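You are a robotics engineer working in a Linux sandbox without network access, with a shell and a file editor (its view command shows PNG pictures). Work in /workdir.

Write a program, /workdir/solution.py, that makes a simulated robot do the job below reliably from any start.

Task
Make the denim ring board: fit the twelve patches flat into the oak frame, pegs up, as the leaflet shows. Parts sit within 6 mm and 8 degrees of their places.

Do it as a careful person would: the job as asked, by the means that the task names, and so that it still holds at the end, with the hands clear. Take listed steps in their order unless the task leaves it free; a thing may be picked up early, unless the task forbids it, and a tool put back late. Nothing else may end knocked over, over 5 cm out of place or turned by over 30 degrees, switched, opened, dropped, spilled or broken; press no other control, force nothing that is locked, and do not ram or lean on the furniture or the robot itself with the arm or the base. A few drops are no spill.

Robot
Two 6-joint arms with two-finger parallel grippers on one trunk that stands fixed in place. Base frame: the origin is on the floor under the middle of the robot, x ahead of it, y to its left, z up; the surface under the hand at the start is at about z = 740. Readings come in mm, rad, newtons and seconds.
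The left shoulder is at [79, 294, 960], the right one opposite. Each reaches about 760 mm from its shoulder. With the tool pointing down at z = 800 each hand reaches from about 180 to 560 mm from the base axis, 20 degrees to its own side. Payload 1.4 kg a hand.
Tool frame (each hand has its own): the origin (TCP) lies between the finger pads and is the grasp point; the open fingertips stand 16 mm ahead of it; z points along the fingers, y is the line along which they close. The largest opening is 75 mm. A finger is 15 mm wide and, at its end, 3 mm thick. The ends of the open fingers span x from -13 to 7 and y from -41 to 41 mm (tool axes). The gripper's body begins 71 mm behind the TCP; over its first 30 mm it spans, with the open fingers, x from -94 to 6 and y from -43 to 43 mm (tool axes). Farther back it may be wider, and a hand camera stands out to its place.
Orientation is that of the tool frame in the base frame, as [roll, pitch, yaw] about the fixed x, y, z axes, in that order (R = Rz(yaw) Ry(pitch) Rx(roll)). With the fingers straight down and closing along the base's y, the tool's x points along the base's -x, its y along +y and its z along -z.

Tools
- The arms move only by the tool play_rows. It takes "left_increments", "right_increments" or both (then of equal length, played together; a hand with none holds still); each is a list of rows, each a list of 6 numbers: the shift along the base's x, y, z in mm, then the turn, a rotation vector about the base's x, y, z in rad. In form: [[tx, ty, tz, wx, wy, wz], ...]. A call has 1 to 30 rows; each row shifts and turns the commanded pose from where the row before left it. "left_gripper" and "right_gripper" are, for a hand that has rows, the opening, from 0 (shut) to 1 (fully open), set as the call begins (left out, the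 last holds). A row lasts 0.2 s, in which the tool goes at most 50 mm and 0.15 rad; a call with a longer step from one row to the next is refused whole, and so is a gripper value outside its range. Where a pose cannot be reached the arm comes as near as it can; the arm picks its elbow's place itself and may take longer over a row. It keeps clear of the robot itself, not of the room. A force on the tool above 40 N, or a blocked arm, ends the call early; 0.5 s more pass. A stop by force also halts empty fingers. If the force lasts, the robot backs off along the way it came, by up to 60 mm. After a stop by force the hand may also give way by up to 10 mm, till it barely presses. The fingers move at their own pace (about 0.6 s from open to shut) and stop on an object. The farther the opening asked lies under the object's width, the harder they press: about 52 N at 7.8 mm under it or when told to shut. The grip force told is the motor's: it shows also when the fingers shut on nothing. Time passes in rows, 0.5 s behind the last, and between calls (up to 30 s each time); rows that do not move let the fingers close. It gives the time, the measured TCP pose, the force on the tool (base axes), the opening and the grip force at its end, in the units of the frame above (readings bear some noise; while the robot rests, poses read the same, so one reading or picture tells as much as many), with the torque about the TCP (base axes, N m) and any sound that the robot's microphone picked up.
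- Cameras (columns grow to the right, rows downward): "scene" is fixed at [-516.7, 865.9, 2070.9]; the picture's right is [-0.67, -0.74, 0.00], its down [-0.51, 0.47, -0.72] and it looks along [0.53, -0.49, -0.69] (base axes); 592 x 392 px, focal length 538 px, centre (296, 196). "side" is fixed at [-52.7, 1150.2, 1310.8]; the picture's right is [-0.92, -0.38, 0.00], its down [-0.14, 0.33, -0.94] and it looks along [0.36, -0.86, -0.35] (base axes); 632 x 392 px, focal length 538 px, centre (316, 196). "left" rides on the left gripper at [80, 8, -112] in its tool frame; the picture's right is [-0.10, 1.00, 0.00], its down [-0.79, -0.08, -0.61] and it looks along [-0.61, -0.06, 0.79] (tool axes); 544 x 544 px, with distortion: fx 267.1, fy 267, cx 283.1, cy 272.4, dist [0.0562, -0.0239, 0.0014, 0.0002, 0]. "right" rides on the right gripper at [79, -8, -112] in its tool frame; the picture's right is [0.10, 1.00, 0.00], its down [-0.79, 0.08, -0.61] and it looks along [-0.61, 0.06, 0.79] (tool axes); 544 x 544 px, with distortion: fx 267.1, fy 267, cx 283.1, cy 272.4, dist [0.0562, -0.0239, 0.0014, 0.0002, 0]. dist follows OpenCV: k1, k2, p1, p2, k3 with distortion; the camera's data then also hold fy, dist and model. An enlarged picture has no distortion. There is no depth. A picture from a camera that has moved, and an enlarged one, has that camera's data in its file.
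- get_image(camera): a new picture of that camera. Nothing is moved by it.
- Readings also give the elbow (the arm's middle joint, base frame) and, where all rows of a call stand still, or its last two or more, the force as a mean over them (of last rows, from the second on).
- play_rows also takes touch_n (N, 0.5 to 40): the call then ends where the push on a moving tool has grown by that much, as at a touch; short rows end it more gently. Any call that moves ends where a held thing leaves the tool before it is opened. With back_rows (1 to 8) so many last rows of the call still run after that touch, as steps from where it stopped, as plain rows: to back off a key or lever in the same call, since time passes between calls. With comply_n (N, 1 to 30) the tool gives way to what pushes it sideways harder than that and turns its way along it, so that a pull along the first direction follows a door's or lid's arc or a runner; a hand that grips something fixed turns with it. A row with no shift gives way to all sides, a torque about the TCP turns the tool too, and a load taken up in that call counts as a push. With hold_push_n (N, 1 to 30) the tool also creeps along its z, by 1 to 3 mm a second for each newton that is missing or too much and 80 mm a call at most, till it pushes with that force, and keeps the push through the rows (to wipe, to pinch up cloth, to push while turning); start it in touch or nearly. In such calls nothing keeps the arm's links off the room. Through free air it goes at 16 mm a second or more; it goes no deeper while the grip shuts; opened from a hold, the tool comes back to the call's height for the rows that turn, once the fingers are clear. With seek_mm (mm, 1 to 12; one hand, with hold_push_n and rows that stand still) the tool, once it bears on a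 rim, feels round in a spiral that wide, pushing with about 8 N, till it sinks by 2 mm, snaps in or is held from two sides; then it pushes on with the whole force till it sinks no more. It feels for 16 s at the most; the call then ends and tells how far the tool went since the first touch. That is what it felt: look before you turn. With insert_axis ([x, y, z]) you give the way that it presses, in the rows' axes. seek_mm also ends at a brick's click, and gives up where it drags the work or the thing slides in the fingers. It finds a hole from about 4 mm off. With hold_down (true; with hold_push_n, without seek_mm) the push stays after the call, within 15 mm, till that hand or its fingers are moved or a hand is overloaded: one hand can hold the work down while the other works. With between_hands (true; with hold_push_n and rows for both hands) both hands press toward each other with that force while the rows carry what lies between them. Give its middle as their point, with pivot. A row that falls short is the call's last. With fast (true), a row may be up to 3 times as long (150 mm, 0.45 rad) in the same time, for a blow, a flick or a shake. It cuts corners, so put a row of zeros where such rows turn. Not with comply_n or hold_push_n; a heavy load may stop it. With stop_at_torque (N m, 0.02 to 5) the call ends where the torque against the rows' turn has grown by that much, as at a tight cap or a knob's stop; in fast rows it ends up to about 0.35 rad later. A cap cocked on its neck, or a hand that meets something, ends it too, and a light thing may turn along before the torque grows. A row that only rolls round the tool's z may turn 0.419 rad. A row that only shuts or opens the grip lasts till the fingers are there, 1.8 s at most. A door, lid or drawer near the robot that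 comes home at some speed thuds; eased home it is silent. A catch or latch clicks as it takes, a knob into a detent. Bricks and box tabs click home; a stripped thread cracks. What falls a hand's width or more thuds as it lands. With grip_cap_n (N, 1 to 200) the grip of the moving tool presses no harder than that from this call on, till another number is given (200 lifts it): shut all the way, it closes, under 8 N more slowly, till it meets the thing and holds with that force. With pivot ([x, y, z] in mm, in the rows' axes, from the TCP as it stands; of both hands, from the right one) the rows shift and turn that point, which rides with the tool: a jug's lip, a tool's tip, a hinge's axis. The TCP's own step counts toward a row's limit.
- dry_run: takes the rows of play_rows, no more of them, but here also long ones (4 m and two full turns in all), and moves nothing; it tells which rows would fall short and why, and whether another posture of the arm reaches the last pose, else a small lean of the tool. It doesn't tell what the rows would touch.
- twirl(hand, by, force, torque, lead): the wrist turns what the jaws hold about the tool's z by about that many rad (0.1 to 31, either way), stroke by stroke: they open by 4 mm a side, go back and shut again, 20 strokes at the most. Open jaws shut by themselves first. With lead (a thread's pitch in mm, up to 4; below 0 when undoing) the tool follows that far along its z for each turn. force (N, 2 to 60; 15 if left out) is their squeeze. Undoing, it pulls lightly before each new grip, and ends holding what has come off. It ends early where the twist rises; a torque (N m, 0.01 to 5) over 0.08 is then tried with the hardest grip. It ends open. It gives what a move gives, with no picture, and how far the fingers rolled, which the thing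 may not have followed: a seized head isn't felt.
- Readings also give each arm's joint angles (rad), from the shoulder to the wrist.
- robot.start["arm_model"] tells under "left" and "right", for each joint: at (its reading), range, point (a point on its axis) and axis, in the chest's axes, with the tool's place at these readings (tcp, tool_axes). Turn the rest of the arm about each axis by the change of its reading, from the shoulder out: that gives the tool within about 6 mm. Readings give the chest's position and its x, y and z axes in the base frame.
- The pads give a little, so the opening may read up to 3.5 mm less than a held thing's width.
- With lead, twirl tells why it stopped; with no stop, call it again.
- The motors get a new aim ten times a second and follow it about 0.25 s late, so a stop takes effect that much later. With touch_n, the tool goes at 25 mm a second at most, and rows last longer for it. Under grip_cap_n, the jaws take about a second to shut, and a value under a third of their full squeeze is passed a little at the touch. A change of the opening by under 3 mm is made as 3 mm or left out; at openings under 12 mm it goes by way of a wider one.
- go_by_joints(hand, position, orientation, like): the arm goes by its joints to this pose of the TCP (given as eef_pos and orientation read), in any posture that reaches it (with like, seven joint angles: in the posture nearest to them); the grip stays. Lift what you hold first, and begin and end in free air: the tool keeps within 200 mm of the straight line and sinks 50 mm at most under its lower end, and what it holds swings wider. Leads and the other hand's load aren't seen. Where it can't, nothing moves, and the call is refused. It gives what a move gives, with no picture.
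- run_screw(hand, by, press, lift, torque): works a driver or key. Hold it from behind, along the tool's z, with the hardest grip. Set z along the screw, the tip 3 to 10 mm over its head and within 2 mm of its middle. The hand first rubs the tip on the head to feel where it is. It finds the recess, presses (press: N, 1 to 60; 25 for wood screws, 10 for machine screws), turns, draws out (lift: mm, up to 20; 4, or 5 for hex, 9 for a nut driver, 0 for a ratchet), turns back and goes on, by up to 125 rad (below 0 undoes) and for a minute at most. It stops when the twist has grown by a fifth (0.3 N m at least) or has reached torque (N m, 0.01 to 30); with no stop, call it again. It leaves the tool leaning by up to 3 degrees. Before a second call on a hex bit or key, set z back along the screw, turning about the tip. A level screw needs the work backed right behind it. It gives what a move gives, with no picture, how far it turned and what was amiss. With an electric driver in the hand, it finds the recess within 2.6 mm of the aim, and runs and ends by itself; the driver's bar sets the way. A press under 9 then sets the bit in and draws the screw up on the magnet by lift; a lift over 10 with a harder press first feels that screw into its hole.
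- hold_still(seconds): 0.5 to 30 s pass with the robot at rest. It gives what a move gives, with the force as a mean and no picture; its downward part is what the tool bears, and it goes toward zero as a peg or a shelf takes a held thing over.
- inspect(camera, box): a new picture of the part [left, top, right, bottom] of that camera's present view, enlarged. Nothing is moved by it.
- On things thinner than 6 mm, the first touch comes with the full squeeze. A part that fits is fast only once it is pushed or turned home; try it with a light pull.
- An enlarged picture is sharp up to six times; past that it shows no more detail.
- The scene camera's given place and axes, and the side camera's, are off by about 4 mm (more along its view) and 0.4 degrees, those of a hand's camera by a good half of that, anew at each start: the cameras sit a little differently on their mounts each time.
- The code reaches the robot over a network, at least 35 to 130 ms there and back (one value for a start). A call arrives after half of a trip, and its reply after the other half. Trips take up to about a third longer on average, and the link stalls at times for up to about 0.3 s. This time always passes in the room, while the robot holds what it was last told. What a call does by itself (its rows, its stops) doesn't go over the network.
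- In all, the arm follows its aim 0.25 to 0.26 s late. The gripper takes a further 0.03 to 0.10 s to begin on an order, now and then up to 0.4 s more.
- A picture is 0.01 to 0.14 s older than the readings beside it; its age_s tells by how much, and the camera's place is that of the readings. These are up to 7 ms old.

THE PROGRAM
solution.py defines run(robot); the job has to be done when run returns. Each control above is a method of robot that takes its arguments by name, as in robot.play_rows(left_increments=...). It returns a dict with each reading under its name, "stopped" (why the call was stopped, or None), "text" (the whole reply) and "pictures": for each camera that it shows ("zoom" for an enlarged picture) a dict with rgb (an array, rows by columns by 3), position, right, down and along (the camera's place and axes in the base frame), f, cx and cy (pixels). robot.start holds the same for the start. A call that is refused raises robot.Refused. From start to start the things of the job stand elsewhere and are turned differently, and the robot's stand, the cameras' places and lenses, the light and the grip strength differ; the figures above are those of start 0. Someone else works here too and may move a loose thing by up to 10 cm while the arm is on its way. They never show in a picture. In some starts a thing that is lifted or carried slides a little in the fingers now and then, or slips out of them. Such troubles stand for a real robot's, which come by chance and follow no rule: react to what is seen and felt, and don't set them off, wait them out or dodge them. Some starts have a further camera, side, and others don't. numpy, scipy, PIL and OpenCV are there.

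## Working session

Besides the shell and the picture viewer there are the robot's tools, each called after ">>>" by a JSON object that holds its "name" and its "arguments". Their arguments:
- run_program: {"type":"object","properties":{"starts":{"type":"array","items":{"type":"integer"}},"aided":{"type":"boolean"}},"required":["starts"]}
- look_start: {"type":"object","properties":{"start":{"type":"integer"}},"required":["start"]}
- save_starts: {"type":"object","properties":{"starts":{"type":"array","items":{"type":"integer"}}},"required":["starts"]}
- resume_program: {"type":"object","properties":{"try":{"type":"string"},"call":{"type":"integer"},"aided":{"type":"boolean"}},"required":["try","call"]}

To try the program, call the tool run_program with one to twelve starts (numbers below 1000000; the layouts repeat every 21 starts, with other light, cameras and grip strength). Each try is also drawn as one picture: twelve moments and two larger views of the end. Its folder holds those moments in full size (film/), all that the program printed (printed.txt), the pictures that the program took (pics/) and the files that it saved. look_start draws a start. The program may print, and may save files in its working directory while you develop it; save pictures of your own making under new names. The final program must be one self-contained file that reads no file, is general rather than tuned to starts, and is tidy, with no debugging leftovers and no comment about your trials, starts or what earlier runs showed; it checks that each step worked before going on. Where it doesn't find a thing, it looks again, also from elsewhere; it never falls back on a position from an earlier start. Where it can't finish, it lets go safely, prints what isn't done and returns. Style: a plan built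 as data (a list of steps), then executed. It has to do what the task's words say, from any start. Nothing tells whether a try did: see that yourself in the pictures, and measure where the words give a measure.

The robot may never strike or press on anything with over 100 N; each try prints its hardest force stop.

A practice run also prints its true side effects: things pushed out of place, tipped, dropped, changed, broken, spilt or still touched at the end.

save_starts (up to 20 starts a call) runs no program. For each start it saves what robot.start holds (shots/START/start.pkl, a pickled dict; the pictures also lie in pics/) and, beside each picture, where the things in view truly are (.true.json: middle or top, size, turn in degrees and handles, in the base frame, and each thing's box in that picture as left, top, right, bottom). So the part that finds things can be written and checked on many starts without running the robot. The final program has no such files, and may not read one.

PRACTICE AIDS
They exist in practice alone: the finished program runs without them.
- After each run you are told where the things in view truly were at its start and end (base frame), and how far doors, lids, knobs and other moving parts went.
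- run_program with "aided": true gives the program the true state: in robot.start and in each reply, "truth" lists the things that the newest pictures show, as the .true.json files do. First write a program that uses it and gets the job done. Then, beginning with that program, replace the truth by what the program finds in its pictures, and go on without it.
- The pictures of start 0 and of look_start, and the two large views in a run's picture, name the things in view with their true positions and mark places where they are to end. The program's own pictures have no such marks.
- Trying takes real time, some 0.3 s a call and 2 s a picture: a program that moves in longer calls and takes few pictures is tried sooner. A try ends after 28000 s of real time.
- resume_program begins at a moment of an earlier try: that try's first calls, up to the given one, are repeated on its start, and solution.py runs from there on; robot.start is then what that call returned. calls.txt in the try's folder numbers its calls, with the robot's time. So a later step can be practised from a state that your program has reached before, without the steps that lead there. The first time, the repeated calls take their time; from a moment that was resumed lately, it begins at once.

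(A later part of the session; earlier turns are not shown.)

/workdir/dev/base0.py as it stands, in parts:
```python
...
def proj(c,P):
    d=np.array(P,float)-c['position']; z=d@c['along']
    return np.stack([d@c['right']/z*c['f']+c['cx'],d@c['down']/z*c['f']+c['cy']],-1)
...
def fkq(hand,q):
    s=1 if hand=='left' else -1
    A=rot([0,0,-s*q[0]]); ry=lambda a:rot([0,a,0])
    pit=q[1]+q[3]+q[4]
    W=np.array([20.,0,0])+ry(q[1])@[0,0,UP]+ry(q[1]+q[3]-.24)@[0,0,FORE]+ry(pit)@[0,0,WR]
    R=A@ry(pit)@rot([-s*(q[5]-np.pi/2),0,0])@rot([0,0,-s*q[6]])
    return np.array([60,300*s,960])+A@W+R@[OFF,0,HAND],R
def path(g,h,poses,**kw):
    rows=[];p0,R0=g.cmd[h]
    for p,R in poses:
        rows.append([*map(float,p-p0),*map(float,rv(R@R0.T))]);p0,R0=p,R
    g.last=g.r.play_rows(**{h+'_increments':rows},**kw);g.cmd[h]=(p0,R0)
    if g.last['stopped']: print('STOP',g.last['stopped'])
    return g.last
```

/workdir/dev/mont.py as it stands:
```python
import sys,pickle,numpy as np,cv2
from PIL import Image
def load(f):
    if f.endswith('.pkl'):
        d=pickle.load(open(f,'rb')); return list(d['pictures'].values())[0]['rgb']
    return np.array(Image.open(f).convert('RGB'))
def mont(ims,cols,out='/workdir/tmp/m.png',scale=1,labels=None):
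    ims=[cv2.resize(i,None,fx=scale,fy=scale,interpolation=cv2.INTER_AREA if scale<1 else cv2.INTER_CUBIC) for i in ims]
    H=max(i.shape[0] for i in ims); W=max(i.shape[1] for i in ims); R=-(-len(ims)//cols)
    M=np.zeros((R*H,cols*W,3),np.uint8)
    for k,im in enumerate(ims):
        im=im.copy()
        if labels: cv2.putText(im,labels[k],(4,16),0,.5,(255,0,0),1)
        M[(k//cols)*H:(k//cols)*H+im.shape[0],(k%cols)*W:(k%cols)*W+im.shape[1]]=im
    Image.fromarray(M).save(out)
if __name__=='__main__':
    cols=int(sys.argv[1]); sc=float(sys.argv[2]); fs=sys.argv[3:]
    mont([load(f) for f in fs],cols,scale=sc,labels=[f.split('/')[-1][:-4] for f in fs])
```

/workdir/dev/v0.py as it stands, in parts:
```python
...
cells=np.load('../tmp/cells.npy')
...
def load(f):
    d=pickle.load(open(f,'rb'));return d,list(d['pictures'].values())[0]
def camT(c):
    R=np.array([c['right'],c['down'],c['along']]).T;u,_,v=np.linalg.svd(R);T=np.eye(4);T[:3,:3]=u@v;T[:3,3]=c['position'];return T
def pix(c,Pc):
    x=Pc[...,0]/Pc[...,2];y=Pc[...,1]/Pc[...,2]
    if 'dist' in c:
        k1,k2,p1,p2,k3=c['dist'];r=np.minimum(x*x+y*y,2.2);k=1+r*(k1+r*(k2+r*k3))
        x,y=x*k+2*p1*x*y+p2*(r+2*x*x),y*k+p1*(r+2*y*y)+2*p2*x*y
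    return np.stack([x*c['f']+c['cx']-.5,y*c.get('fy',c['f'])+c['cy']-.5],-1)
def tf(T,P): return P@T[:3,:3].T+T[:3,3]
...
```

```bash
cd /workdir/dev; python3 - <<'E'
from base0 import *
np.set_printoptions(precision=2,suppress=True,linewidth=200,floatmode='fixed',sign=' ')
L=pickle.load(open(f'../runs/005_start11/log.pk','rb'));q0=L[0][1];p0=fkq('left',q0)[0]
for l in L[25:85]+L[147:157]:
    r=l[2];print(l[0],fkq('left',l[1])[0]-p0,np.array(r['left_eef_pos'])-fkq('left',l[1])[0],np.degrees(np.array(r['left_joint angles'])-l[1])[[0,1,3,4,5,6]],r['left_contact_force'])
E
```

```text
j1 [-0.23  0.10 -1.04] [ 0.73  0.10  1.24] [-0.01 -0.07 -0.17  0.04  0.03 -0.03] [-6.7, 2.8, -0.1]
j1 [-0.47  0.21 -2.07] [ 1.07 -0.21  2.47] [-0.01 -0.19 -0.17  0.04  0.03  0.09] [-0.8, 1.1, 1.0]
j1 [-0.70  0.31 -3.11] [ 0.60 -0.91  1.31] [ 0.10 -0.03 -0.17 -0.07  0.14  0.09] [-8.8, 4.9, -0.5]
j1 [-0.94  0.42 -4.14] [ 0.44 -1.12  2.04] [ 0.10 -0.15 -0.28  0.16  0.03  0.09] [-0.5, 0.9, 0.4]
j1 [-1.18  0.53 -5.17] [ 0.98 -1.13  2.87] [ 0.10 -0.27 -0.17  0.04  0.03  0.09] [0.9, -0.5, 1.8]
j1 [-1.42  0.63 -6.21] [ 1.62 -1.33  3.01] [ 0.10 -0.21 -0.17 -0.13  0.03  0.09] [0.4, 1.1, 1.2]
j1 [-1.67  0.74 -7.24] [ 0.77 -0.54  2.24] [-0.01 -0.11 -0.17  0.16  0.03 -0.03] [-0.8, 0.9, 1.2]
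j1 [-1.92  0.85 -8.27] [ 1.02 -1.05  3.27] [ 0.10 -0.23 -0.28  0.16  0.03  0.09] [0.6, 0.0, 0.1]
j1 [-1.67  0.74 -7.24] [ 0.77 -0.84  2.24] [ 0.10 -0.11 -0.28  0.16  0.03  0.09] [0.7, 0.6, 0.2]
j1 [-1.42  0.63 -6.21] [ 0.12 -0.73  1.31] [ 0.10  0.01 -0.28  0.27  0.03  0.09] [0.2, 1.1, 0.4]
j1 [-1.18  0.53 -5.17] [ 0.58 -0.83  0.87] [ 0.10  0.13 -0.45  0.33  0.03  0.09] [-6.3, 3.0, -1.6]
j1 [-0.94  0.42 -4.14] [ 0.34 -0.02  0.14] [-0.01  0.25 -0.45  0.33  0.03 -0.03] [-1.0, 0.5, -0.7]
j1 [-0.70  0.31 -3.11] [ 0.30 -0.31 -0.09] [-0.01  0.37 -0.68  0.67  0.03  0.09] [-2.3, 1.3, -0.7]
j1 [-0.47  0.21 -2.07] [ 1.67 -1.21  0.27] [ 0.10  0.49 -0.85  0.33  0.14  0.09] [4.3, -1.8, 0.3]
j1 [-0.23  0.10 -1.04] [ 0.83 -0.70 -1.36] [ 0.10  0.61 -0.80  0.33  0.14  0.09] [2.9, -1.0, 0.3]
j1 [ 0.00  0.00  0.00] [ 0.60 -0.30 -2.30] [-0.01  0.73 -0.80  0.44  0.14  0.09] [1.2, 0.3, -0.1]
j1 [ 0.23 -0.10  1.04] [ 0.57 -1.10 -2.74] [ 0.10  0.57 -0.45  0.16  0.14  0.09] [9.7, -3.7, 0.4]
j1 [ 0.46 -0.20  2.07] [-0.26 -0.30 -4.57] [ 0.10  0.75 -0.39  0.16  0.14  0.09] [2.5, -1.5, -0.3]
j1 [ 0.69 -0.31  3.11] [-0.49 -0.19 -5.61] [ 0.10  0.81 -0.39  0.16  0.14  0.09] [2.2, -0.9, -0.7]
j1 [ 0.91 -0.41  4.15] [ 0.19  1.51 -4.65] [-0.13  0.81 -0.45  0.33  0.03 -0.03] [7.5, -4.0, -0.8]
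j1 [ 0.69 -0.31  3.11] [-0.59  0.01 -4.11] [ 0.10  0.58 -0.17  0.04  0.14  0.09] [3.9, -0.7, 1.0]
j1 [ 0.46 -0.20  2.07] [-0.66 -0.20 -3.97] [ 0.10  0.46 -0.05 -0.13  0.14  0.09] [-3.4, 0.8, -0.3]
j1 [ 0.23 -0.10  1.04] [-0.23 -0.10 -0.84] [ 0.10  0.34 -0.45  0.56  0.14  0.09] [1.8, -1.7, 1.4]
j1 [ 0.00  0.00  0.00] [ 0.90  1.50  0.10] [-0.24  0.22 -0.57  0.44  0.03 -0.03] [-7.2, 2.6, 0.9]
j3 [-0.58  0.26 -0.64] [ 1.68 -0.76  0.64] [-0.01  0.22 -0.57  0.27  0.14  0.09] [1.4, -0.4, 2.4]
j3 [-1.17  0.52 -1.27] [ 1.27  0.48 -0.73] [-0.13  0.22 -0.23 -0.07  0.14  0.09] [-1.6, 1.7, 0.9]
j3 [-1.75  0.78 -1.91] [ 0.75  0.72 -1.79] [-0.13  0.22 -0.01 -0.13  0.14 -0.03] [-6.2, 2.2, -0.2]
j3 [-2.34  1.04 -2.54] [ 0.24 -0.64 -2.16] [ 0.10  0.22  0.04 -0.24  0.14  0.09] [-6.1, 2.8, -0.3]
j3 [-2.92  1.30 -3.17] [ 0.62 -0.10 -1.43] [-0.01  0.22 -0.08 -0.24  0.14  0.09] [1.4, -0.4, -1.1]
j3 [-3.51  1.57 -3.80] [-0.39 -0.57 -2.70] [ 0.10  0.22  0.20 -0.36  0.14  0.09] [-2.8, 2.3, -0.4]
j3 [-4.10  1.83 -4.43] [-0.30  0.27 -2.27] [-0.01  0.22  0.08 -0.13  0.14  0.09] [-1.2, -0.3, -0.1]
j3 [-4.69  2.09 -5.06] [ 0.39  0.21 -1.54] [-0.01  0.22 -0.04 -0.13  0.14  0.09] [2.5, 0.0, 0.0]
j3 [-4.10  1.83 -4.43] [-0.10  0.37 -1.47] [-0.01  0.22 -0.09  0.04  0.14  0.09] [-1.6, 0.5, -1.2]
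j3 [-3.51  1.57 -3.80] [-0.29  0.33 -1.10] [-0.01  0.22 -0.08  0.27  0.14  0.09] [-1.8, 1.2, -0.4]
j3 [-2.92  1.30 -3.17] [-0.98  0.60 -1.83] [-0.01  0.22  0.04  0.27  0.14  0.09] [-1.6, 0.0, -0.4]
j3 [-2.34  1.04 -2.54] [ 1.64  0.96  1.94] [-0.13  0.10 -0.76  0.67  0.03 -0.03] [8.9, -3.4, -0.4]
j3 [-1.75  0.78 -1.91] [ 0.05 -0.38  0.61] [ 0.10  0.22 -0.64  0.67  0.14  0.09] [-2.6, 1.0, -0.4]
j3 [-1.17  0.52 -1.27] [-0.33 -0.42  0.77] [ 0.10  0.22 -0.69  0.73  0.14  0.09] [-2.3, 1.2, -0.5]
j3 [-0.58  0.26 -0.64] [-0.42 -0.06 -1.06] [ 0.10  0.22 -0.17  0.16  0.14  0.09] [-8.3, 4.1, -0.4]
j3 [ 0.00  0.00  0.00] [-0.50 -0.50 -0.10] [ 0.10  0.10 -0.39  0.44  0.14  0.09] [-1.5, 2.2, -0.9]
j3 [ 0.58 -0.26  0.64] [ 0.62  0.56  1.06] [-0.01  0.22 -0.73  0.73  0.14  0.09] [3.6, -2.1, 0.3]
j3 [ 1.16 -0.52  1.28] [-0.36 -0.08  0.02] [ 0.10  0.33 -0.61  0.73  0.14  0.09] [-0.7, 0.7, 0.1]
j3 [ 1.74 -0.78  1.92] [-0.04  1.58 -2.72] [-0.13  0.22  0.19 -0.24  0.14  0.09] [-8.9, 4.2, -0.9]
j3 [ 2.32 -1.03  2.56] [-0.62 -0.27 -1.46] [ 0.10  0.10  0.03  0.04  0.14  0.09] [-1.5, 0.7, -0.2]
j3 [ 1.74 -0.78  1.92] [ 0.26  0.38 -0.72] [-0.01  0.10 -0.09  0.04  0.14  0.09] [2.7, -0.7, 0.8]
j3 [ 1.16 -0.52  1.28] [-0.06  0.22 -1.28] [-0.01  0.10  0.07 -0.13  0.14  0.09] [3.2, -0.9, -0.9]
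j3 [ 0.58 -0.26  0.64] [ 0.02 -0.34 -1.34] [ 0.10  0.10  0.07 -0.24  0.14  0.09] [3.5, -1.1, 0.9]
j3 [ 0.00  0.00  0.00] [-0.60  0.60 -2.80] [-0.01  0.22  0.24 -0.13  0.14  0.09] [-8.6, 3.9, 0.0]
j4 [-0.75  0.34 -0.21] [-0.75 -0.84 -1.89] [ 0.16  0.10  0.24 -0.27  0.14  0.09] [-0.8, 1.7, -3.4]
j4 [-1.51  0.67 -0.42] [-0.39 -0.77 -2.38] [ 0.10  0.22  0.24 -0.36  0.14  0.09] [-5.2, 2.8, -1.4]
j4 [-2.26  1.01 -0.63] [ 0.16 -1.11 -1.97] [ 0.10  0.10  0.24 -0.44  0.14  0.09] [1.9, -0.3, -0.3]
j4 [-3.02  1.35 -0.84] [-0.78  0.35 -1.76] [-0.01  0.10  0.24 -0.07  0.03  0.09] [2.5, -0.7, -0.7]
j4 [-3.78  1.68 -1.04] [-0.42 -0.18 -0.66] [ 0.10  0.10 -0.05  0.13  0.03  0.09] [6.1, -2.5, 0.3]
j4 [-4.53  2.02 -1.24] [-0.17  0.68 -1.86] [-0.13  0.10  0.12 -0.13  0.03  0.09] [-6.6, 2.4, -0.5]
j4 [-5.29  2.36 -1.44] [-0.11  0.14 -1.66] [-0.01  0.10  0.24 -0.33  0.03  0.09] [-4.4, 1.7, 0.2]
j4 [-6.05  2.70 -1.63] [-0.25 -0.90 -1.77] [ 0.10  0.10  0.35 -0.47  0.03  0.09] [-1.1, 0.1, -0.8]
j4 [-5.29  2.36 -1.44] [-1.01 -0.16 -1.46] [ 0.10  0.10  0.01  0.13  0.03  0.09] [-6.2, 3.0, -2.0]
j4 [-4.53  2.02 -1.24] [-1.77  0.08 -1.36] [ 0.10  0.10  0.01  0.33  0.03  0.09] [-1.9, 2.0, -1.5]
j4 [-3.78  1.68 -1.04] [-0.42 -0.18 -0.86] [-0.01  0.10  0.01  0.07  0.03  0.09] [-1.2, 1.5, 0.1]
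j4 [-3.02  1.35 -0.84] [-1.08  0.35 -1.06] [-0.01  0.10  0.01  0.27  0.03  0.09] [-1.3, 0.4, -0.2]
plain [ 0.07  2.70 -2.14] [ 0.83 -2.40  1.24] [ 0.21  0.20 -0.66  0.32  0.00  0.33] [1.9, -0.8, -0.2]
plain [ 1.97 -0.54  0.30] [ 0.33 -0.26  1.90] [ 0.12 -0.18 -0.08  0.20  0.38 -0.10] [2.5, -1.3, -0.7]
plain [-1.02  1.73 -1.18] [-1.58 -1.13 -3.82] [ 0.21  0.50 -0.27  0.27 -0.11  0.22] [6.2, -2.7, 0.2]
plain [-1.78 -1.43  1.50] [-0.92 -0.07 -1.90] [-0.04  0.17 -0.10  0.21 -0.20 -0.17] [-0.9, 0.7, -0.7]
plain [ 2.77  1.35  0.25] [-1.17 -4.25  3.55] [ 0.43 -0.34 -0.27  0.36  0.15  0.21] [7.5, -4.1, 0.9]
plain [ 0.10 -2.30  0.74] [-0.60 -0.30  1.96] [ 0.03 -0.62  0.62 -0.49 -0.02  0.06] [-7.0, 4.7, -1.5]
plain [-2.76  0.17 -0.24] [-1.34 -0.87 -2.46] [ 0.20  0.37 -0.10  0.18  0.23  0.23] [-1.1, 0.0, 0.2]
plain [ 0.56 -1.44  2.04] [-2.16 -0.96  0.96] [ 0.13 -0.44  0.46 -0.05 -0.05  0.32] [-6.5, 4.0, -0.1]
plain [-2.11  1.92  1.10] [-0.69 -0.42 -1.00] [ 0.03  0.20 -0.24  0.32 -0.04  0.41] [9.2, -5.1, -0.5]
plain [-1.85 -2.51  2.13] [ 0.75  0.21  3.37] [-0.04 -0.58  0.36 -0.31 -0.04  0.10] [-9.7, 3.7, -0.6]
```

```bash
cd /workdir; mkdir -p dev/src
cd dev; python3 - <<'E'
from v0 import *
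# finger outline in the tool frame, from the start pictures
ims=[]
for st,h in ((3,'left'),(4,'left'),(0,'right')):
    s=pickle.load(open(f'../shots/{st}/start.pkl','rb'));c=s['pictures'][h]
    Tt=np.eye(4);Tt[:3,:3]=Rot.from_euler('xyz',s[h+'_orientation']).as_matrix();Tt[:3,3]=s[h+'_eef_pos']
    print(st,h,np.linalg.inv(Tt)@camT(c)[:,3],c['f'],c['cx'],c['cy'],c['dist'])
for f in ['004_start11/right01','004_start11/right00','004_start9/left01']:
    d,c=load(f'../runs/{f}.pkl');h='left' if 'left' in f else 'right';s=d['before'];w=s[h+'_grip_width']/2
    Tt=np.eye(4);Tt[:3,:3]=Rot.from_euler('xyz',s[h+'_orientation']).as_matrix();Tt[:3,3]=s[h+'_eef_pos']
    T=np.linalg.inv(camT(c))@Tt;im=np.clip(cv2.resize(c['rgb'],None,fx=1.5,fy=1.5)*1.5,0,255).astype('uint8')
    for sg in (1,-1):
        P=np.array([(x,sg*(w+y),z) for x,y,z in [(3,0,16),(3,3,16),(-8,0,16),(-8,3,16),(6,0,0),(6,7,0),(-4,0,-60),(-4,27,-60),(-65,0,-60),(-65,27,-60)]])
        u=(pix(c,tf(T,P))+.5)*1.5
        cv2.polylines(im,[cv2.convexHull(u.astype('i'))],True,(255,0,0),1)
    ims.append(im[270:700,60:816])
mont(ims,2)
for st in range(20):
    s=pickle.load(open(f'../shots/{st}/start.pkl','rb'));print([ (s['pictures'][h]['f'],s['pictures'][h]['cx'],s['pictures'][h]['cy']) for h in('left',)],end='')
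E
```

```text
3 left [  78.96    7.44 -112.26    1.  ] 267.1 283.1 272.4 [ 0.06 -0.02  0.    0.    0.  ]
4 left [  78.84    7.8  -112.15    1.  ] 267.1 283.1 272.4 [ 0.06 -0.02  0.    0.    0.  ]
0 right [  79.46   -8.95 -111.85    1.  ] 267.1 283.1 272.4 [ 0.06 -0.02  0.    0.    0.  ]
[(267.1, 283.1, 272.4)][(267.1, 283.1, 272.4)][(267.1, 283.1, 272.4)][(267.1, 283.1, 272.4)][(267.1, 283.1, 272.4)][(267.1, 283.1, 272.4)][(267.1, 283.1, 272.4)][(267.1, 283.1, 272.4)][(267.1, 283.1, 272.4)][(267.1, 283.1, 272.4)][(267.1, 283.1, 272.4)][(267.1, 283.1, 272.4)][(267.1, 283.1, 272.4)][(267.1, 283.1, 272.4)][(267.1, 283.1, 272.4)][(267.1, 283.1, 272.4)][(267.1, 283.1, 272.4)][(267.1, 283.1, 272.4)][(267.1, 283.1, 272.4)][(267.1, 283.1, 272.4)]
```

View /workdir/tmp/m.png

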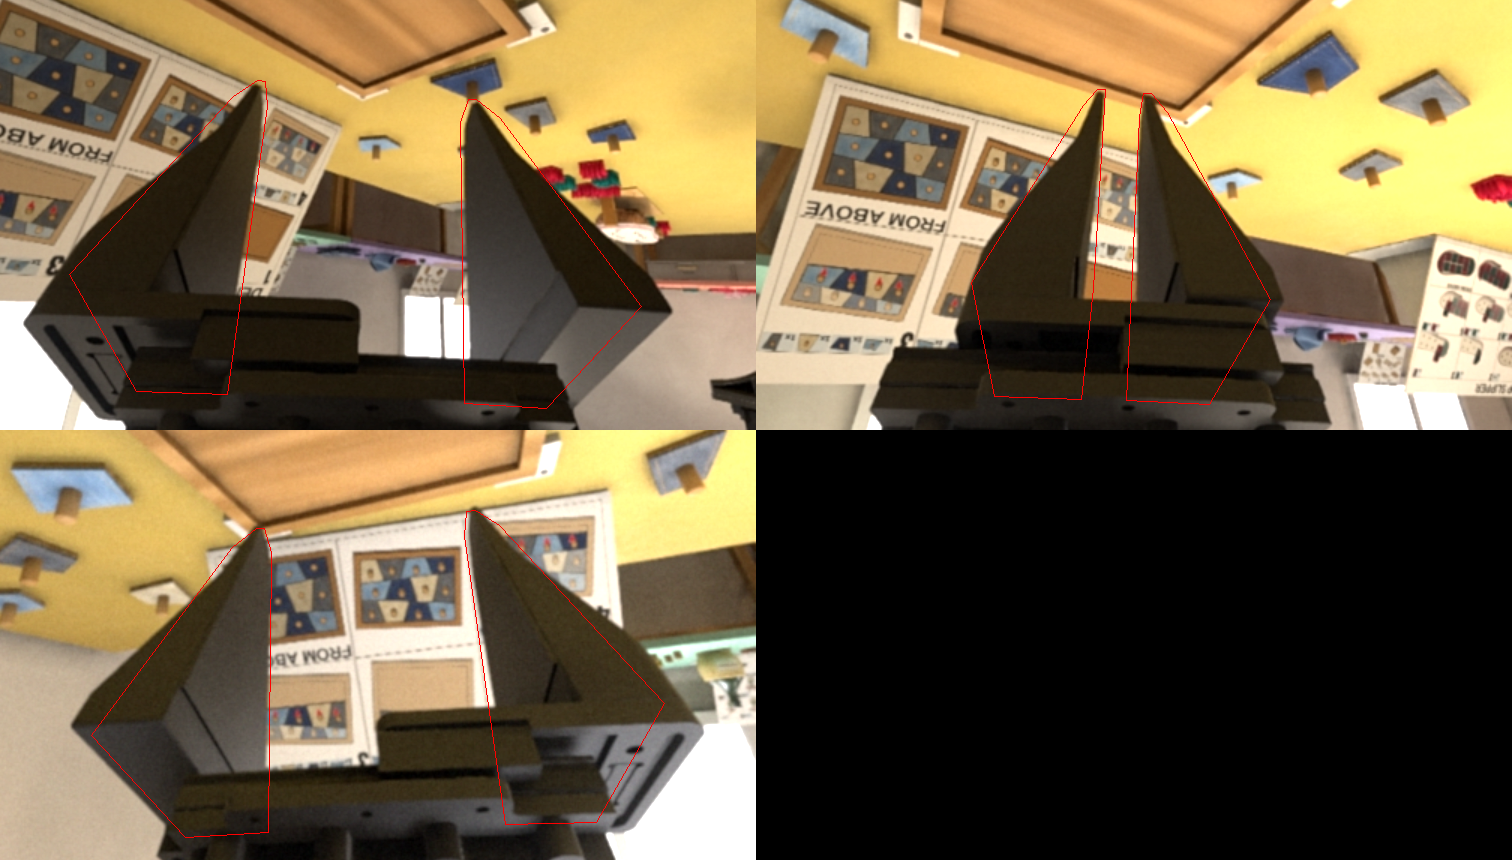

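```bash
cd /workdir/dev; cat > src/10_head.py <<'E'
"""Make the denim ring board: fit twelve pegged patches into the oak frame, row by row.

The hand cameras find the frame and the patches by fitting their outlines; the same fits
calibrate each arm.  A patch is taken by its peg, set down beside its place and slid home.
Lengths are in mm, angles in rad, poses are 4 x 4 matrices in the base frame.
"""
import itertools
from collections import namedtuple

import cv2
import numpy as np
from scipy.ndimage import gaussian_filter1d
from scipy.optimize import linear_sum_assignment
from scipy.spatial.transform import Rotation

DEG = np.pi / 180
HANDS = {"left": 1, "right": -1}
UP = np.array([0.0, 0.0, 1.0])

# The board as the leaflet draws it from above: x to the right, y away from the maker,
# z up from the table.  Rows are listed in the leaflet's order, each from right to left.
FRAME_OUT = (132.0, 104.0)
FRAME_IN = (116.5, 88.5)
RIM, FLOOR = 18.0, 9.0
THICK, PEG_TOP, PEG_RADIUS = 9.0, 37.0, 7.0
SEAM = 1.0
LEAFLET = [
    [("grey", [(76.3, 25.1), (116.4, 21.9), (116.4, 88.5), (58.3, 88.5)]),
     ("cream", [(-3.8, 31.6), (76.3, 25.1), (58.3, 88.5), (12.3, 88.5)]),
     ("dark", [(-48.4, 35.1), (-3.8, 31.6), (12.3, 88.5), (-64.4, 88.5)]),
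     ("pale", [(-116.4, 40.6), (-48.4, 35.1), (-64.4, 88.5), (-116.4, 88.5)])],
    [("pale", [(38.5, -30.7), (116.4, -23.7), (116.4, 21.9), (56.6, 26.7)]),
     ("dark", [(-8.1, -34.9), (38.5, -30.7), (56.6, 26.7), (-24.2, 33.2)]),
     ("cream", [(-78.2, -41.1), (-8.1, -34.9), (-24.2, 33.2), (-62.2, 36.2)]),
     ("grey", [(-116.4, -44.6), (-78.2, -41.1), (-62.2, 36.2), (-116.4, 40.6)])],
    [("cream", [(74.4, -88.5), (116.4, -88.5), (116.4, -23.7), (58.3, -28.9)]),
     ("grey", [(2.1, -88.5), (74.4, -88.5), (58.3, -28.9), (16.1, -32.7)]),
     ("pale", [(-45.9, -88.5), (2.1, -88.5), (16.1, -32.7), (-62.1, -39.7)]),
     ("dark", [(-116.4, -88.5), (-45.9, -88.5), (-62.1, -39.7), (-116.4, -44.6)])],
]


# ---------------------------------------------------------------- geometry

def turn(vector):
    return cv2.Rodrigues(np.array(vector, float))[0]


def turn_vector(R):
    return Rotation.from_matrix(R).as_rotvec()


def pose(position=(0, 0, 0), R=None):
    T = np.eye(4)
    T[:3, 3] = position
    if R is not None:
        T[:3, :3] = R
    return T


def flat_pose(x, y, z, yaw=0.0):
    return pose((x, y, z), turn((0, 0, yaw)))


def twist(six):
    """The pose for a small shift and turn; untwist is its inverse."""
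    return pose(six[:3], turn(six[3:]))


def untwist(T):
    return np.r_[T[:3, 3], turn_vector(T[:3, :3])]


def inverse(T):
    return pose(-T[:3, :3].T @ T[:3, 3], T[:3, :3].T)


def apply(T, points):
    return np.asarray(points, float) @ T[:3, :3].T + T[:3, 3]


def shifted(T, by):
    return pose(T[:3, 3] + by, T[:3, :3])


def twist_map(T):
    """Carries a twist given in the axes of T's source over to those of its target."""
    R, A = T[:3, :3], np.zeros((6, 6))
    A[:3, :3] = A[3:, 3:] = R
    A[:3, 3:] = np.cross(T[:3, 3], R.T).T
    return A


def yaw_of(T):
    return np.arctan2(T[1, 0] - T[0, 1], T[0, 0] + T[1, 1])


def lean_of(T):
    return np.arccos(np.clip(T[2, 2], -1, 1))


def wrap(angle):
    return (angle + np.pi) % (2 * np.pi) - np.pi


def unit(v):
    return v / np.maximum(np.linalg.norm(v, axis=-1, keepdims=True), 1e-9)


def at_height(points, z):
    return np.c_[points, np.full(len(points), float(z))]


def rectangle(half):
    return np.array([(-1, -1), (1, -1), (1, 1), (-1, 1)]) * np.array(half, float)


def outward(polygon):
    """Outward normals of the sides of an anticlockwise polygon."""
    along = unit(np.roll(polygon, -1, 0) - polygon)
    return np.c_[along[:, 1], -along[:, 0]]


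def grown(polygon, by):
    n = outward(polygon)
    before = np.roll(n, 1, 0)
    return polygon + by * (n + before) / (1 + (n * before).sum(1))[:, None]


def centroid(polygon):
    m = cv2.moments(np.float32(polygon))
    return np.array([m["m10"], m["m01"]]) / m["m00"]


class Patch:
    """One patch.  Its own origin lies under its peg, its axes are those of the board."""

    def __init__(self, row, column, colour, cell):
        cell = np.array(cell)
        self.row, self.column, self.colour = row, column, colour
        self.name = f"{colour} patch {column + 1} of row {row + 1}"
        self.home = centroid(cell)
        self.outline = grown(cell, -SEAM / 2) - self.home
        self.pose = None
        self.fitted = False

    def corners(self, T, z=0.0):
        return apply(T, at_height(self.outline, z))


def leaflet_patches():
    return [Patch(r, c, *entry) for r, row in enumerate(LEAFLET) for c, entry in enumerate(row)]
E
cat > src/20_kin.py <<'E'


# ---------------------------------------------------------------- the arms' build

SHOULDER_OUT, UPPER_ARM, FOREARM, WRIST, ELBOW_BEND = 20.0, 264.0, 252.3, 73.9, 0.24
TCP_FROM_WRIST = np.array([44.0, 0.0, 166.3])
TURNING = [0, 1, 3, 4, 5, 6]
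LINK_KG = (1.5, 1.0, 0.85, 0.8)


def tool_turn(heading, tilt):
    """Fingers down, closing level; the camera trails the heading and the tips lean along it."""
    return turn((0, 0, heading)) @ turn((0, -tilt, 0)) @ np.diag([-1.0, 1.0, -1.0])


class Linkage:
    """Nominal kinematics of one arm."""

    def __init__(self, hand, start):
        model = start["arm_model"][hand]
        self.side = HANDS[hand]
        self.base = np.array(start["chest position"]) + [*model["point"][0][:2], 0]
        self.low, self.high = np.array(model["range"])[TURNING].T

    def chain(self, q):
        """The joints' points and axes, and the tool's pose, at joint angles q."""
        s = self.side
        plane = turn((0, 0, -s * q[0]))
        pitches = (q[1], q[1] + q[2] - ELBOW_BEND, q[1] + q[2] + q[3])
        links = [plane @ [np.sin(a), 0, np.cos(a)] * length
                 for a, length in zip(pitches, (UPPER_ARM, FOREARM, WRIST))]
        points = self.base + np.cumsum([np.zeros(3), SHOULDER_OUT * plane[:, 0], *links, np.zeros(3)], 0)
        wrist = plane @ turn((0, pitches[2], 0))
        R = wrist @ turn((-s * (q[4] - np.pi / 2), 0, 0)) @ turn((0, 0, -s * q[5]))
        axes = np.array([-s * UP, *[plane[:, 1]] * 3, -s * wrist[:, 0], -s * R[:, 2]])
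        return points, axes, pose(points[5] + R @ TCP_FROM_WRIST, R)

    def solve(self, T):
        """Joint angles for a tool pose, and by how much the arm could stretch farther."""
        R, z = T[:3, :3], T[:3, 2]
        w = T[:3, 3] - R @ TCP_FROM_WRIST - self.base
        swing = np.arctan2(w[1], w[0])
        out = np.array([np.cos(swing), np.sin(swing), 0])
        pitch = np.arctan2(z @ out, z[2]) % (2 * np.pi)
        r, h = w @ out - SHOULDER_OUT - WRIST * np.sin(pitch), w[2] - WRIST * np.cos(pitch)
        span = np.hypot(r, h)
        bend = np.arccos(np.clip((span ** 2 - UPPER_ARM ** 2 - FOREARM ** 2) / (2 * UPPER_ARM * FOREARM), -1, 1))
        lift = np.arctan2(r, h) - np.arctan2(FOREARM * np.sin(bend), UPPER_ARM + FOREARM * np.cos(bend))
        x = np.cos(pitch) * out - np.sin(pitch) * UP
        y = z[[1, 2, 0]] * x[[2, 0, 1]] - z[[2, 0, 1]] * x[[1, 2, 0]]
        sideways = np.arcsin(np.clip(z[1] * out[0] - z[0] * out[1], -1, 1))
        q = [-self.side * swing, lift, bend + ELBOW_BEND, pitch - lift - bend - ELBOW_BEND,
             np.pi / 2 + self.side * sideways, -self.side * np.arctan2(R[:, 0] @ y, R[:, 0] @ x)]
        return np.array(q), UPPER_ARM + FOREARM - span

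    def room(self, T):
        """Stretch left (mm) and the least distance to a joint's stop (rad) at a tool pose."""
        q, slack = self.solve(T)
        return slack, min((q - self.low).min(), (self.high - q).min())

    def gravity(self, points, axes, T):
        """Rough torque of the links' weight on each joint, in N m."""
        centres = ((points[1] + points[2]) / 2, (points[2] + points[3]) / 2, points[4], apply(T, (-40, 0, -100)))
        torque = np.zeros(6)
        for last, centre, kg in zip((1, 2, 3, 5), centres, LINK_KG):
            moment = np.cross(centre - points[:last + 1], -9.81e-3 * kg * UP)
            torque[:last + 1] += (moment * axes[:last + 1]).sum(1)
        return torque


class Calibration:
    """Kalman filter over what the readings get wrong.

    Its state: the frame's x, y, the table's z and the frame's yaw; then for each arm six
    joint offsets, the sag of four joints under their load, and the camera's seat.
    """

    ARM_SPREAD = np.r_[np.array([1, 1, 1, 1.5, 2.5, 3, 0.03, 0.08, 0.4, 0.8]) * DEG, [2.5] * 3, [0.3 * DEG] * 3]
    PLAY = np.array([0.2, 0.1, 0.1, 0.15, 0.2, 0.2]) * DEG

    def __init__(self, linkages, table):
        self.linkages = linkages
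        self.state = np.r_[0, 0, table, 0, np.zeros(32)]
        self.cov = np.diag(np.r_[30, 30, 2, 5 * DEG, self.ARM_SPREAD, self.ARM_SPREAD] ** 2)

    @property
    def frame(self):
        return flat_pose(*self.state[:4])

    @property
    def table(self):
        return self.state[2]

    @staticmethod
    def part(hand):
        return slice(4, 20) if hand == "left" else slice(20, 36)

    def bent(self, hand, q):
        """The real joints' points and axes, the real tool pose and the joints' loads at readings q."""
        linkage, own = self.linkages[hand], self.state[self.part(hand)]
        load = linkage.gravity(*linkage.chain(q))[1:5]
        return *linkage.chain(q + own[:6] + np.r_[0, own[6:10] * load, 0]), load

    def real(self, hand, read):
        """Where the tool really is when it reads so."""
        q, _ = self.linkages[hand].solve(read)
        return self.bent(hand, q)[2] @ inverse(self.linkages[hand].chain(q)[2]) @ read

    def to_read(self, hand, real):
        """What the tool reads when it really is there."""
        read = real
        for _ in range(4):
            read = real @ inverse(self.real(hand, read)) @ read
        return read

    def mount(self, view):
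        """The camera's pose in the tool's axes."""
        return inverse(view.tool) @ view.read @ twist(self.state[self.part(view.hand)][10:])

    def camera(self, view):
        return self.real(view.hand, view.tool) @ self.mount(view)

    def sensitivity(self, view, on_frame):
        """How a thing's pose in the camera moves with the state, and with the joints' play."""
        points, axes, _, load = self.bent(view.hand, self.linkages[view.hand].solve(view.tool)[0])
        back = inverse(self.camera(view))
        joints = -twist_map(back) @ np.c_[np.cross(points, axes), axes].T
        J = np.zeros((6, len(self.state)))
        J[:, self.part(view.hand)] = np.c_[joints, joints[:, 1:5] * load, -np.eye(6)]
        J[:, :4] = twist_map(back @ pose(self.state[:3]))[:, [0, 1, 2, 5]] * [on_frame, on_frame, 1, on_frame]
        return J, (joints * self.PLAY ** 2) @ joints.T

    def learn(self, J, prior, fit):
        """Take in a fit that was made with the covariance `prior`."""
        gain = self.cov @ J.T @ np.linalg.inv(prior)
        self.state = self.state + gain @ fit.step
        self.cov = self.cov - gain @ (prior - fit.cov) @ gain.T
        self.cov = (self.cov + self.cov.T) / 2
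E
cat > src/30_vision.py <<'E'


# ---------------------------------------------------------------- seeing

FINGER = [(4, -1, 17), (4, 4, 17), (-9, -1, 17), (-9, 4, 17), (7, -1, 0), (7, 8, 0),
          (0, -1, -64), (0, 29, -64), (-65, -1, -64), (-65, 29, -64)]
PALM = list(itertools.product((-94, 0), (-52, 52), (-64, -95)))

Edges = namedtuple("Edges", "points along inside")
Fit = namedtuple("Fit", "pose step cov share count")


class View:
    """A hand camera's picture, with the readings that go with it."""

    def __init__(self, picture, hand, tool, opening):
        self.hand, self.tool = hand, tool
        self.rgb = picture["rgb"].astype(np.float32)
        self.lens = np.array([[picture["f"], 0, picture["cx"] - 0.5],
                              [0, picture.get("fy", picture["f"]), picture["cy"] - 0.5], [0, 0, 1]])
        self.dist = np.array(picture.get("dist", np.zeros(5)), float)
        axes = np.array([picture["right"], picture["down"], picture["along"]]).T
        self.read = pose(picture["position"], Rotation.from_matrix(axes).as_matrix())
        self.blind = np.zeros(self.rgb.shape[:2], np.uint8)
        to_camera = inverse(self.read) @ tool
        for side in (1, -1):
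            self.hide(self.blind, apply(to_camera, (np.array(FINGER) + [0, opening / 2, 0]) * [1, side, 1]), 5)
        self.hide(self.blind, apply(to_camera, PALM), 5)

    def pixels(self, points):
        x, y = (points[..., k] / np.maximum(points[..., 2], 1.0) for k in (0, 1))
        k1, k2, p1, p2, k3 = self.dist
        r = np.minimum(x * x + y * y, 2.2)
        bulge = 1 + r * (k1 + r * (k2 + r * k3))
        bent = np.stack([x * bulge + 2 * p1 * x * y + p2 * (r + 2 * x * x),
                         y * bulge + p1 * (r + 2 * y * y) + 2 * p2 * x * y], -1)
        return np.clip(bent * self.lens[[0, 1], [0, 1]] + self.lens[:2, 2], -5e3, 5e3)

    def on_plane(self, pixels, camera, z):
        """Where these pixels lie on the level plane at height z; far off for those that miss it."""
        flat = cv2.undistortPoints(np.float64(pixels).reshape(-1, 1, 2), self.lens, self.dist)[:, 0]
        rays = at_height(flat, 1) @ camera[:3, :3].T
        return camera[:2, 3] + rays[:, :2] * ((z - camera[2, 3]) / np.minimum(rays[:, 2], -1e-3))[:, None]

    def hide(self, mask, points, margin):
        """Mark the picture of a convex body, given in the camera's axes, in a mask."""
        points = points[points[:, 2] > 10]
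        if len(points) > 2:
            hull = cv2.convexHull(np.int32(np.round(self.pixels(points))))
            cv2.fillConvexPoly(mask, hull, 1)
            cv2.polylines(mask, [hull], True, 1, 2 * margin - 1)

    def clear(self, points, mask=None, border=5):
        """Which of these points, given in the camera's axes, can be seen."""
        mask = self.blind if mask is None else mask
        u, v = np.round(self.pixels(points)).astype(int).T
        h, w = mask.shape
        inside = (points[:, 2] > 25) & (u >= border) & (v >= border) & (u < w - border) & (v < h - border)
        return inside & (mask[np.clip(v, 0, h - 1), np.clip(u, 0, w - 1)] == 0)

    def sample(self, pixels):
        grid = np.float32(pixels).reshape(len(pixels), -1, 2)
        colours = cv2.remap(self.rgb, grid, None, cv2.INTER_LINEAR, borderMode=cv2.BORDER_REPLICATE)
        return colours.reshape(*np.shape(pixels)[:-1], 3)


def outline_edges(polygon, z, spacing, trim, reach):
    """Samples along a level face's outline.  Each has a point of the face `reach` to its left."""
    points, along = [], []
    for a, b in zip(polygon, np.roll(polygon, -1, 0)):
        length = np.linalg.norm(b - a)
        for s in np.linspace(trim, length - trim, max(2, int(length / spacing))):
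            points.append(a + (b - a) * s / length)
            along.append((b - a) / length)
    points, along = at_height(points, z), at_height(along, 0)
    return Edges(points, along, points + reach * np.cross(UP, along))


FRAME_EDGES = Edges(*map(np.concatenate, zip(outline_edges(rectangle(FRAME_OUT), RIM, 4, 5, 7),
                                             outline_edges(rectangle(FRAME_IN)[::-1], RIM, 4, 4, 7))))


def patch_edges(patch):
    edges = outline_edges(patch.outline, THICK, 2.0, 3.5, 0)
    middle = np.array([0, 0, THICK])
    return edges._replace(inside=middle + 0.7 * (edges.points - middle))


def peg_body():
    angles = np.arange(8) * np.pi / 4
    ring = PEG_RADIUS * np.c_[np.cos(angles), np.sin(angles)]
    return np.r_[at_height(ring, THICK), at_height(ring, PEG_TOP)]


def patch_body(patch):
    return np.r_[at_height(patch.outline, 0), at_height(patch.outline, THICK)]


def trace(view, T, edges, span, mask):
    """Search across each edge for where its face's colour ends.

    Returns the samples that can be seen, the pixels found, the search lines and the contrasts.
    """
    seen = view.clear(apply(T, edges.points), mask) & view.clear(apply(T, edges.inside), mask, 2)
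    points = edges.points[seen]
    if not len(points):
        return points, np.zeros((0, 2)), np.zeros((0, 2)), np.zeros(0)
    centre = view.pixels(apply(T, points))
    along = unit(view.pixels(apply(T, points + 0.5 * edges.along[seen])) - centre)
    across = np.c_[-along[:, 1], along[:, 0]]
    beside = along[:, None] * np.arange(-2.0, 2.1)[:, None]
    steps = np.arange(-span - 3, span + 3.1, 0.5)
    strip = view.sample(centre[:, None, None] + across[:, None, None] * steps[:, None, None] + beside[:, None]).mean(2)
    own = view.sample(view.pixels(apply(T, edges.inside[seen]))[:, None] + beside).mean(1)
    change = np.linalg.norm(strip - own[:, None], axis=2) / (np.linalg.norm(own, axis=1)[:, None] + 40)
    slope = 2 * gaussian_filter1d(change, max(1.6, span / 2), axis=1, order=1, mode="nearest")
    # The first step away from the face counts most.
    worth = slope * np.exp(-0.5 * (steps / span) ** 2 - change / 0.5)
    peak = np.zeros_like(slope, bool)
    peak[:, 5:-5] = (slope[:, 5:-5] >= slope[:, 4:-6]) & (slope[:, 5:-5] > slope[:, 6:-4])
    best = np.where(peak, worth, -1)[:, 1:-1].argmax(1) + 1
    rows = np.arange(len(points))
    a, b, c = (slope[rows, best + k] for k in (-1, 0, 1))
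    offset = steps[best] + 0.5 * np.clip(0.5 * (a - c) / np.minimum(a - 2 * b + c, -1e-9), -1, 1)
    return points, centre + across * offset[:, None], across, b * peak[rows, best]


def fit_edges(view, edges, expected, prior, spans, mask=None, begin=None):
    """The pose in the camera at which the edges meet the picture, given a Gaussian prior on it."""
    T, stiffness = expected if begin is None else begin, np.linalg.inv(prior)
    normal = stiffness
    for span in spans:
        points, found, across, contrast = trace(view, T, edges, span, mask)
        if len(points) < 12:
            return Fit(expected, np.zeros(6), prior, 0.0, 0)
        for scale in (span, span / 2, span / 4):
            seen = apply(T, points)
            miss = ((view.pixels(seen) - found) * across).sum(1)
            pull = np.stack([((view.pixels(seen + 0.01 * e) - found) * across).sum(1) - miss
                             for e in np.eye(3)], 1) / 0.01
            J = np.c_[pull, np.cross(seen, pull)]
            weight = np.clip(contrast / 0.03, 0, 1) / (1 + (miss / max(scale, 0.6)) ** 2) ** 2
            weight /= max(0.8, span / 4) ** 2
            normal = J.T @ (J * weight[:, None]) + stiffness
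            T = twist(-np.linalg.solve(normal, J.T @ (weight * miss) + stiffness @ untwist(T @ inverse(expected)))) @ T
    miss = ((view.pixels(apply(T, points)) - found) * across).sum(1)
    good = (abs(miss) < 0.8) & (contrast > 0.012)
    return Fit(T, untwist(T @ inverse(expected)), np.linalg.inv(normal), good.mean(), int(good.sum()))


def best_fit(view, edges, expected, prior, spans, mask=None, enough=0.9, tries=8):
    """fit_edges, begun again from other poses within the prior until one fits well."""
    root, dice, best = np.linalg.cholesky(prior), np.random.default_rng(0), None
    for attempt in range(tries):
        begin = twist(root @ dice.normal(size=6)) @ expected if attempt else expected
        fit = fit_edges(view, edges, expected, prior, spans, mask, begin)
        if best is None or fit.count * fit.share > best.count * best.share:
            best = fit
        if best.share >= enough:
            break
    return best
E
cat > core.py <<'E'
import glob as _g, pickle, os
for _f in sorted(_g.glob(os.path.dirname(os.path.abspath(__file__))+'/src/*.py')): exec(compile(open(_f).read(),_f,'exec'))
from mont import mont
np.set_printoptions(precision=2,suppress=True,linewidth=200)
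def toolT(b,h): return pose(b[h+'_eef_pos'],Rotation.from_euler('xyz',b[h+'_orientation']).as_matrix())
def loadview(f,h=None):
    d=pickle.load(open(f,'rb'));k,p=list(d['pictures'].items())[0];h=h or k;b=d if h+'_eef_pos' in d else d['before']
    return View(p,h,toolT(b,h),b[h+'_grip_width']),d
def startof(st): return pickle.load(open(f'/workdir/shots/{st}/start.pkl','rb'))
def overlay(view,items,sc=1,mask=None,gain=1.):
    im=np.clip(cv2.resize(view.rgb,None,fx=sc,fy=sc,interpolation=cv2.INTER_CUBIC)*gain,0,255).astype('uint8')
    for T,P,col in items:
        X=apply(T,P);ok=view.clear(X,mask)
        for u in (view.pixels(X)[ok]+.5)*sc-.5: cv2.circle(im,(int(u[0]*16),int(u[1]*16)),10,col,-1,cv2.LINE_AA,4)
    return im
E
cat > t1.py <<'E'
from core import *
import time,glob
FY={1:-120,2:80,9:-20,11:30};allobs={}
for st in FY:
    s=startof(st);L={h:Linkage(h,s) for h in HANDS};cal=Calibration(L,740.);cal.state[:4]=510,FY[st],740,-np.pi/2
    cal.cov[:4,:4]=np.diag([.1,.1,.1,.001])**2
    for h in HANDS:
        out=[];t0=time.time()
        for i,f in enumerate(sorted(glob.glob(f'../runs/004_start{st}/{h}*.pkl'))+sorted(glob.glob(f'../runs/005_start{st}/*.pkl'))*(h=='left')):
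            v,d=loadview(f);J,play=cal.sensitivity(v,True);prior=J@cal.cov@J.T+play+np.diag([.3]*3+[.001]*3)**2
            fit=best_fit(v,FRAME_EDGES,inverse(cal.camera(v))@cal.frame,prior,(12,8,5,3,2,2) if i<2 else (5,3,2,2),tries=40 if i<2 else 8)
            if fit.share>.75: cal.learn(J,prior,fit)
            out.append((fit.share,np.linalg.norm(fit.step[:3]),np.linalg.norm(fit.step[3:])/DEG));allobs[f]=(fit,v.tool,v.read)
        o=np.array(out).T;own=cal.state[cal.part(h)]
        print(st,h,round(time.time()-t0,1),'dq',own[:6]/DEG,'sag',own[6:10]/DEG,'cam',own[10:13],own[13:]/DEG);print('  share',o[0][:16]);print('  mm',o[1][:16]);print('  deg',o[2][:16])
        if len(o[0])>16: print('  small moves mm',o[1][16:],'deg',o[2][16:].mean())
E
python3 t1.py
```

```text
1 left 4.0 dq [ 0.73  0.64  0.72 -0.38  3.18  3.45] sag [ 0.01  0.   -0.04  0.1 ] cam [1.73 3.92 1.23] [ 0.03 -0.07 -0.21]
  share [0.88 0.94 0.91 0.91 0.93 0.83 0.95 0.99 0.94 0.98 0.97 0.91 0.99 0.94 0.96 0.93]
  mm [10.14  8.95  9.92  1.61  1.25  4.57  1.23  2.75  2.58  1.37  4.79  4.31  1.07  2.24  1.49  0.65]
  deg [3.9  1.05 0.94 0.4  0.28 0.64 0.39 0.3  0.13 0.17 0.32 0.37 0.14 0.1  0.2  0.12]
1 right 5.6 dq [-1.06  1.09 -0.51  1.63 -1.01  2.38] sag [-0.04 -0.02  0.26 -1.32] cam [-0.97  1.86 -0.29] [0.18 0.31 0.32]
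  share [0.69 0.93 0.85 0.87 0.97 0.88 0.75 0.83 0.87 0.97 0.96 0.85 0.79 0.85 0.86 0.85]
  mm [15.45  6.53  5.22  2.1   1.34  2.29  1.7   1.25  0.98  0.51  0.74  0.85  2.21  0.49  0.83  0.94]
  deg [4.46 2.79 0.97 0.28 0.16 0.63 0.36 0.06 0.27 0.12 0.11 0.13 0.33 0.1  0.1  0.09]
2 left 6.1 dq [ 1.06 -0.84  1.68 -1.76  1.83 -1.36] sag [0.06 0.05 0.01 0.13] cam [ 0.92  7.28 -1.99] [0.14 0.47 0.22]
  share [0.9  0.76 0.8  0.97 0.71 0.82 0.91 0.94 0.95 0.97 0.87 0.87 0.97 0.94 0.96 0.91]
  mm [ 7.45  3.14  3.18 15.99  4.81  2.2   8.23  5.79  1.3   6.92  3.38  4.78  3.36  1.31  6.69  1.72]
  deg [3.22 0.82 0.7  1.   0.64 0.91 0.89 0.81 0.55 0.62 0.52 0.24 0.38 0.28 0.39 0.33]
2 right 3.7 dq [-0.9  -0.09  0.15  0.54 -1.28  1.62] sag [ 0.02  0.01  0.31 -0.34] cam [ 2.29 -0.05  3.22] [-0.01  0.01 -0.06]
  share [0.72 0.96 0.96 0.94 0.95 0.93 0.95 0.95 0.96 0.97 0.83 0.94 0.79 0.93 0.81 0.82]
  mm [9.01 3.18 2.33 2.02 1.61 0.54 3.45 0.61 0.37 1.45 2.07 0.83 0.5  1.75 1.24 2.74]
  deg [3.7  2.69 0.24 0.15 0.15 0.06 0.35 0.17 0.3  0.08 0.16 0.13 0.39 0.14 0.32 0.33]
9 left 5.3 dq [ 0.37  0.64 -0.28  0.54  1.51 -2.54] sag [ 0.   -0.02  0.38 -1.05] cam [0.26 2.57 1.99] [ 0.17 -0.05 -0.01]
  share [0.94 0.95 0.87 0.93 0.93 0.93 0.87 0.92 0.95 0.88 0.95 0.91 0.91 0.89 0.91 0.98]
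  mm [5.68 1.93 2.61 1.82 0.8  1.88 1.13 1.49 0.65 1.52 0.97 1.24 0.61 0.64 0.81 1.58]
  deg [3.6  0.22 0.44 0.19 0.08 0.06 0.14 0.1  0.05 0.15 0.39 0.1  0.17 0.09 0.21 0.19]
  small moves mm [0.82 0.81 0.99 0.69 0.45 0.77 0.58 0.6  0.45 0.93 0.59 0.75 0.27 0.37 0.31 0.73 0.97 1.57 1.   1.26] deg 0.1269031433317782
9 right 8.0 dq [0. 0. 0. 0. 0. 0.] sag [0. 0. 0. 0.] cam [0. 0. 0.] [0. 0. 0.]
  share [0.68 0.5  0.35 0.38 0.39 0.28 0.49 0.33 0.38 0.4  0.33 0.3  0.33 0.41 0.32 0.4 ]
  mm [11.03 14.5  14.45  7.45 20.52  5.01  5.19  9.68  4.46  7.25 23.36 12.4   8.35  9.82 13.25 10.6 ]
  deg [4.44 3.35 2.75 3.1  3.57 1.99 1.09 1.68 1.9  2.63 3.71 4.29 2.41 1.85 2.02 1.82]
11 left 8.1 dq [-0.02  1.44 -1.5   2.54  1.79  2.21] sag [-0.01 -0.04  0.22 -0.76] cam [ 2.12  0.71 -2.21] [ 0.13 -0.24 -0.33]
  share [0.72 0.95 0.96 0.88 0.95 0.94 0.97 0.88 0.93 0.96 0.88 0.97 0.91 0.95 0.9  0.78]
  mm [13.04  3.37  0.76  5.7   2.75  2.17  1.84  2.65  1.25  0.7   1.52  0.28  0.85  0.93  1.09  0.82]
  deg [3.71 2.6  0.44 0.54 0.36 0.2  0.2  0.29 0.3  0.11 0.12 0.07 0.07 0.15 0.23 0.05]
  small moves mm [1.85 1.01 1.2  0.62 1.07 1.99 0.51 1.   0.55 0.76 0.47 0.54 0.73 0.86 0.49 0.96 1.25 1.03 0.23 0.31] deg 0.10668994176880134
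11 right 2.4 dq [-0.48 -0.45  0.31  0.26 -1.48 -2.27] sag [ 0.04 -0.03  0.27 -0.64] cam [-0.16 -4.36  2.81] [-0.03  0.15  0.1 ]
  share [0.93 0.97 0.82 0.84 0.93 0.8  0.9  0.95 0.93 0.92 0.93 0.89 0.95 0.79 0.94 0.92]
  mm [7.76 0.65 1.88 1.63 1.15 1.15 0.38 3.57 0.94 0.93 0.72 1.63 0.61 0.72 1.15 4.07]
  deg [2.32 0.4  0.28 0.19 0.12 0.17 0.18 0.2  0.11 0.26 0.21 0.05 0.1  0.14 0.06 0.36]
```

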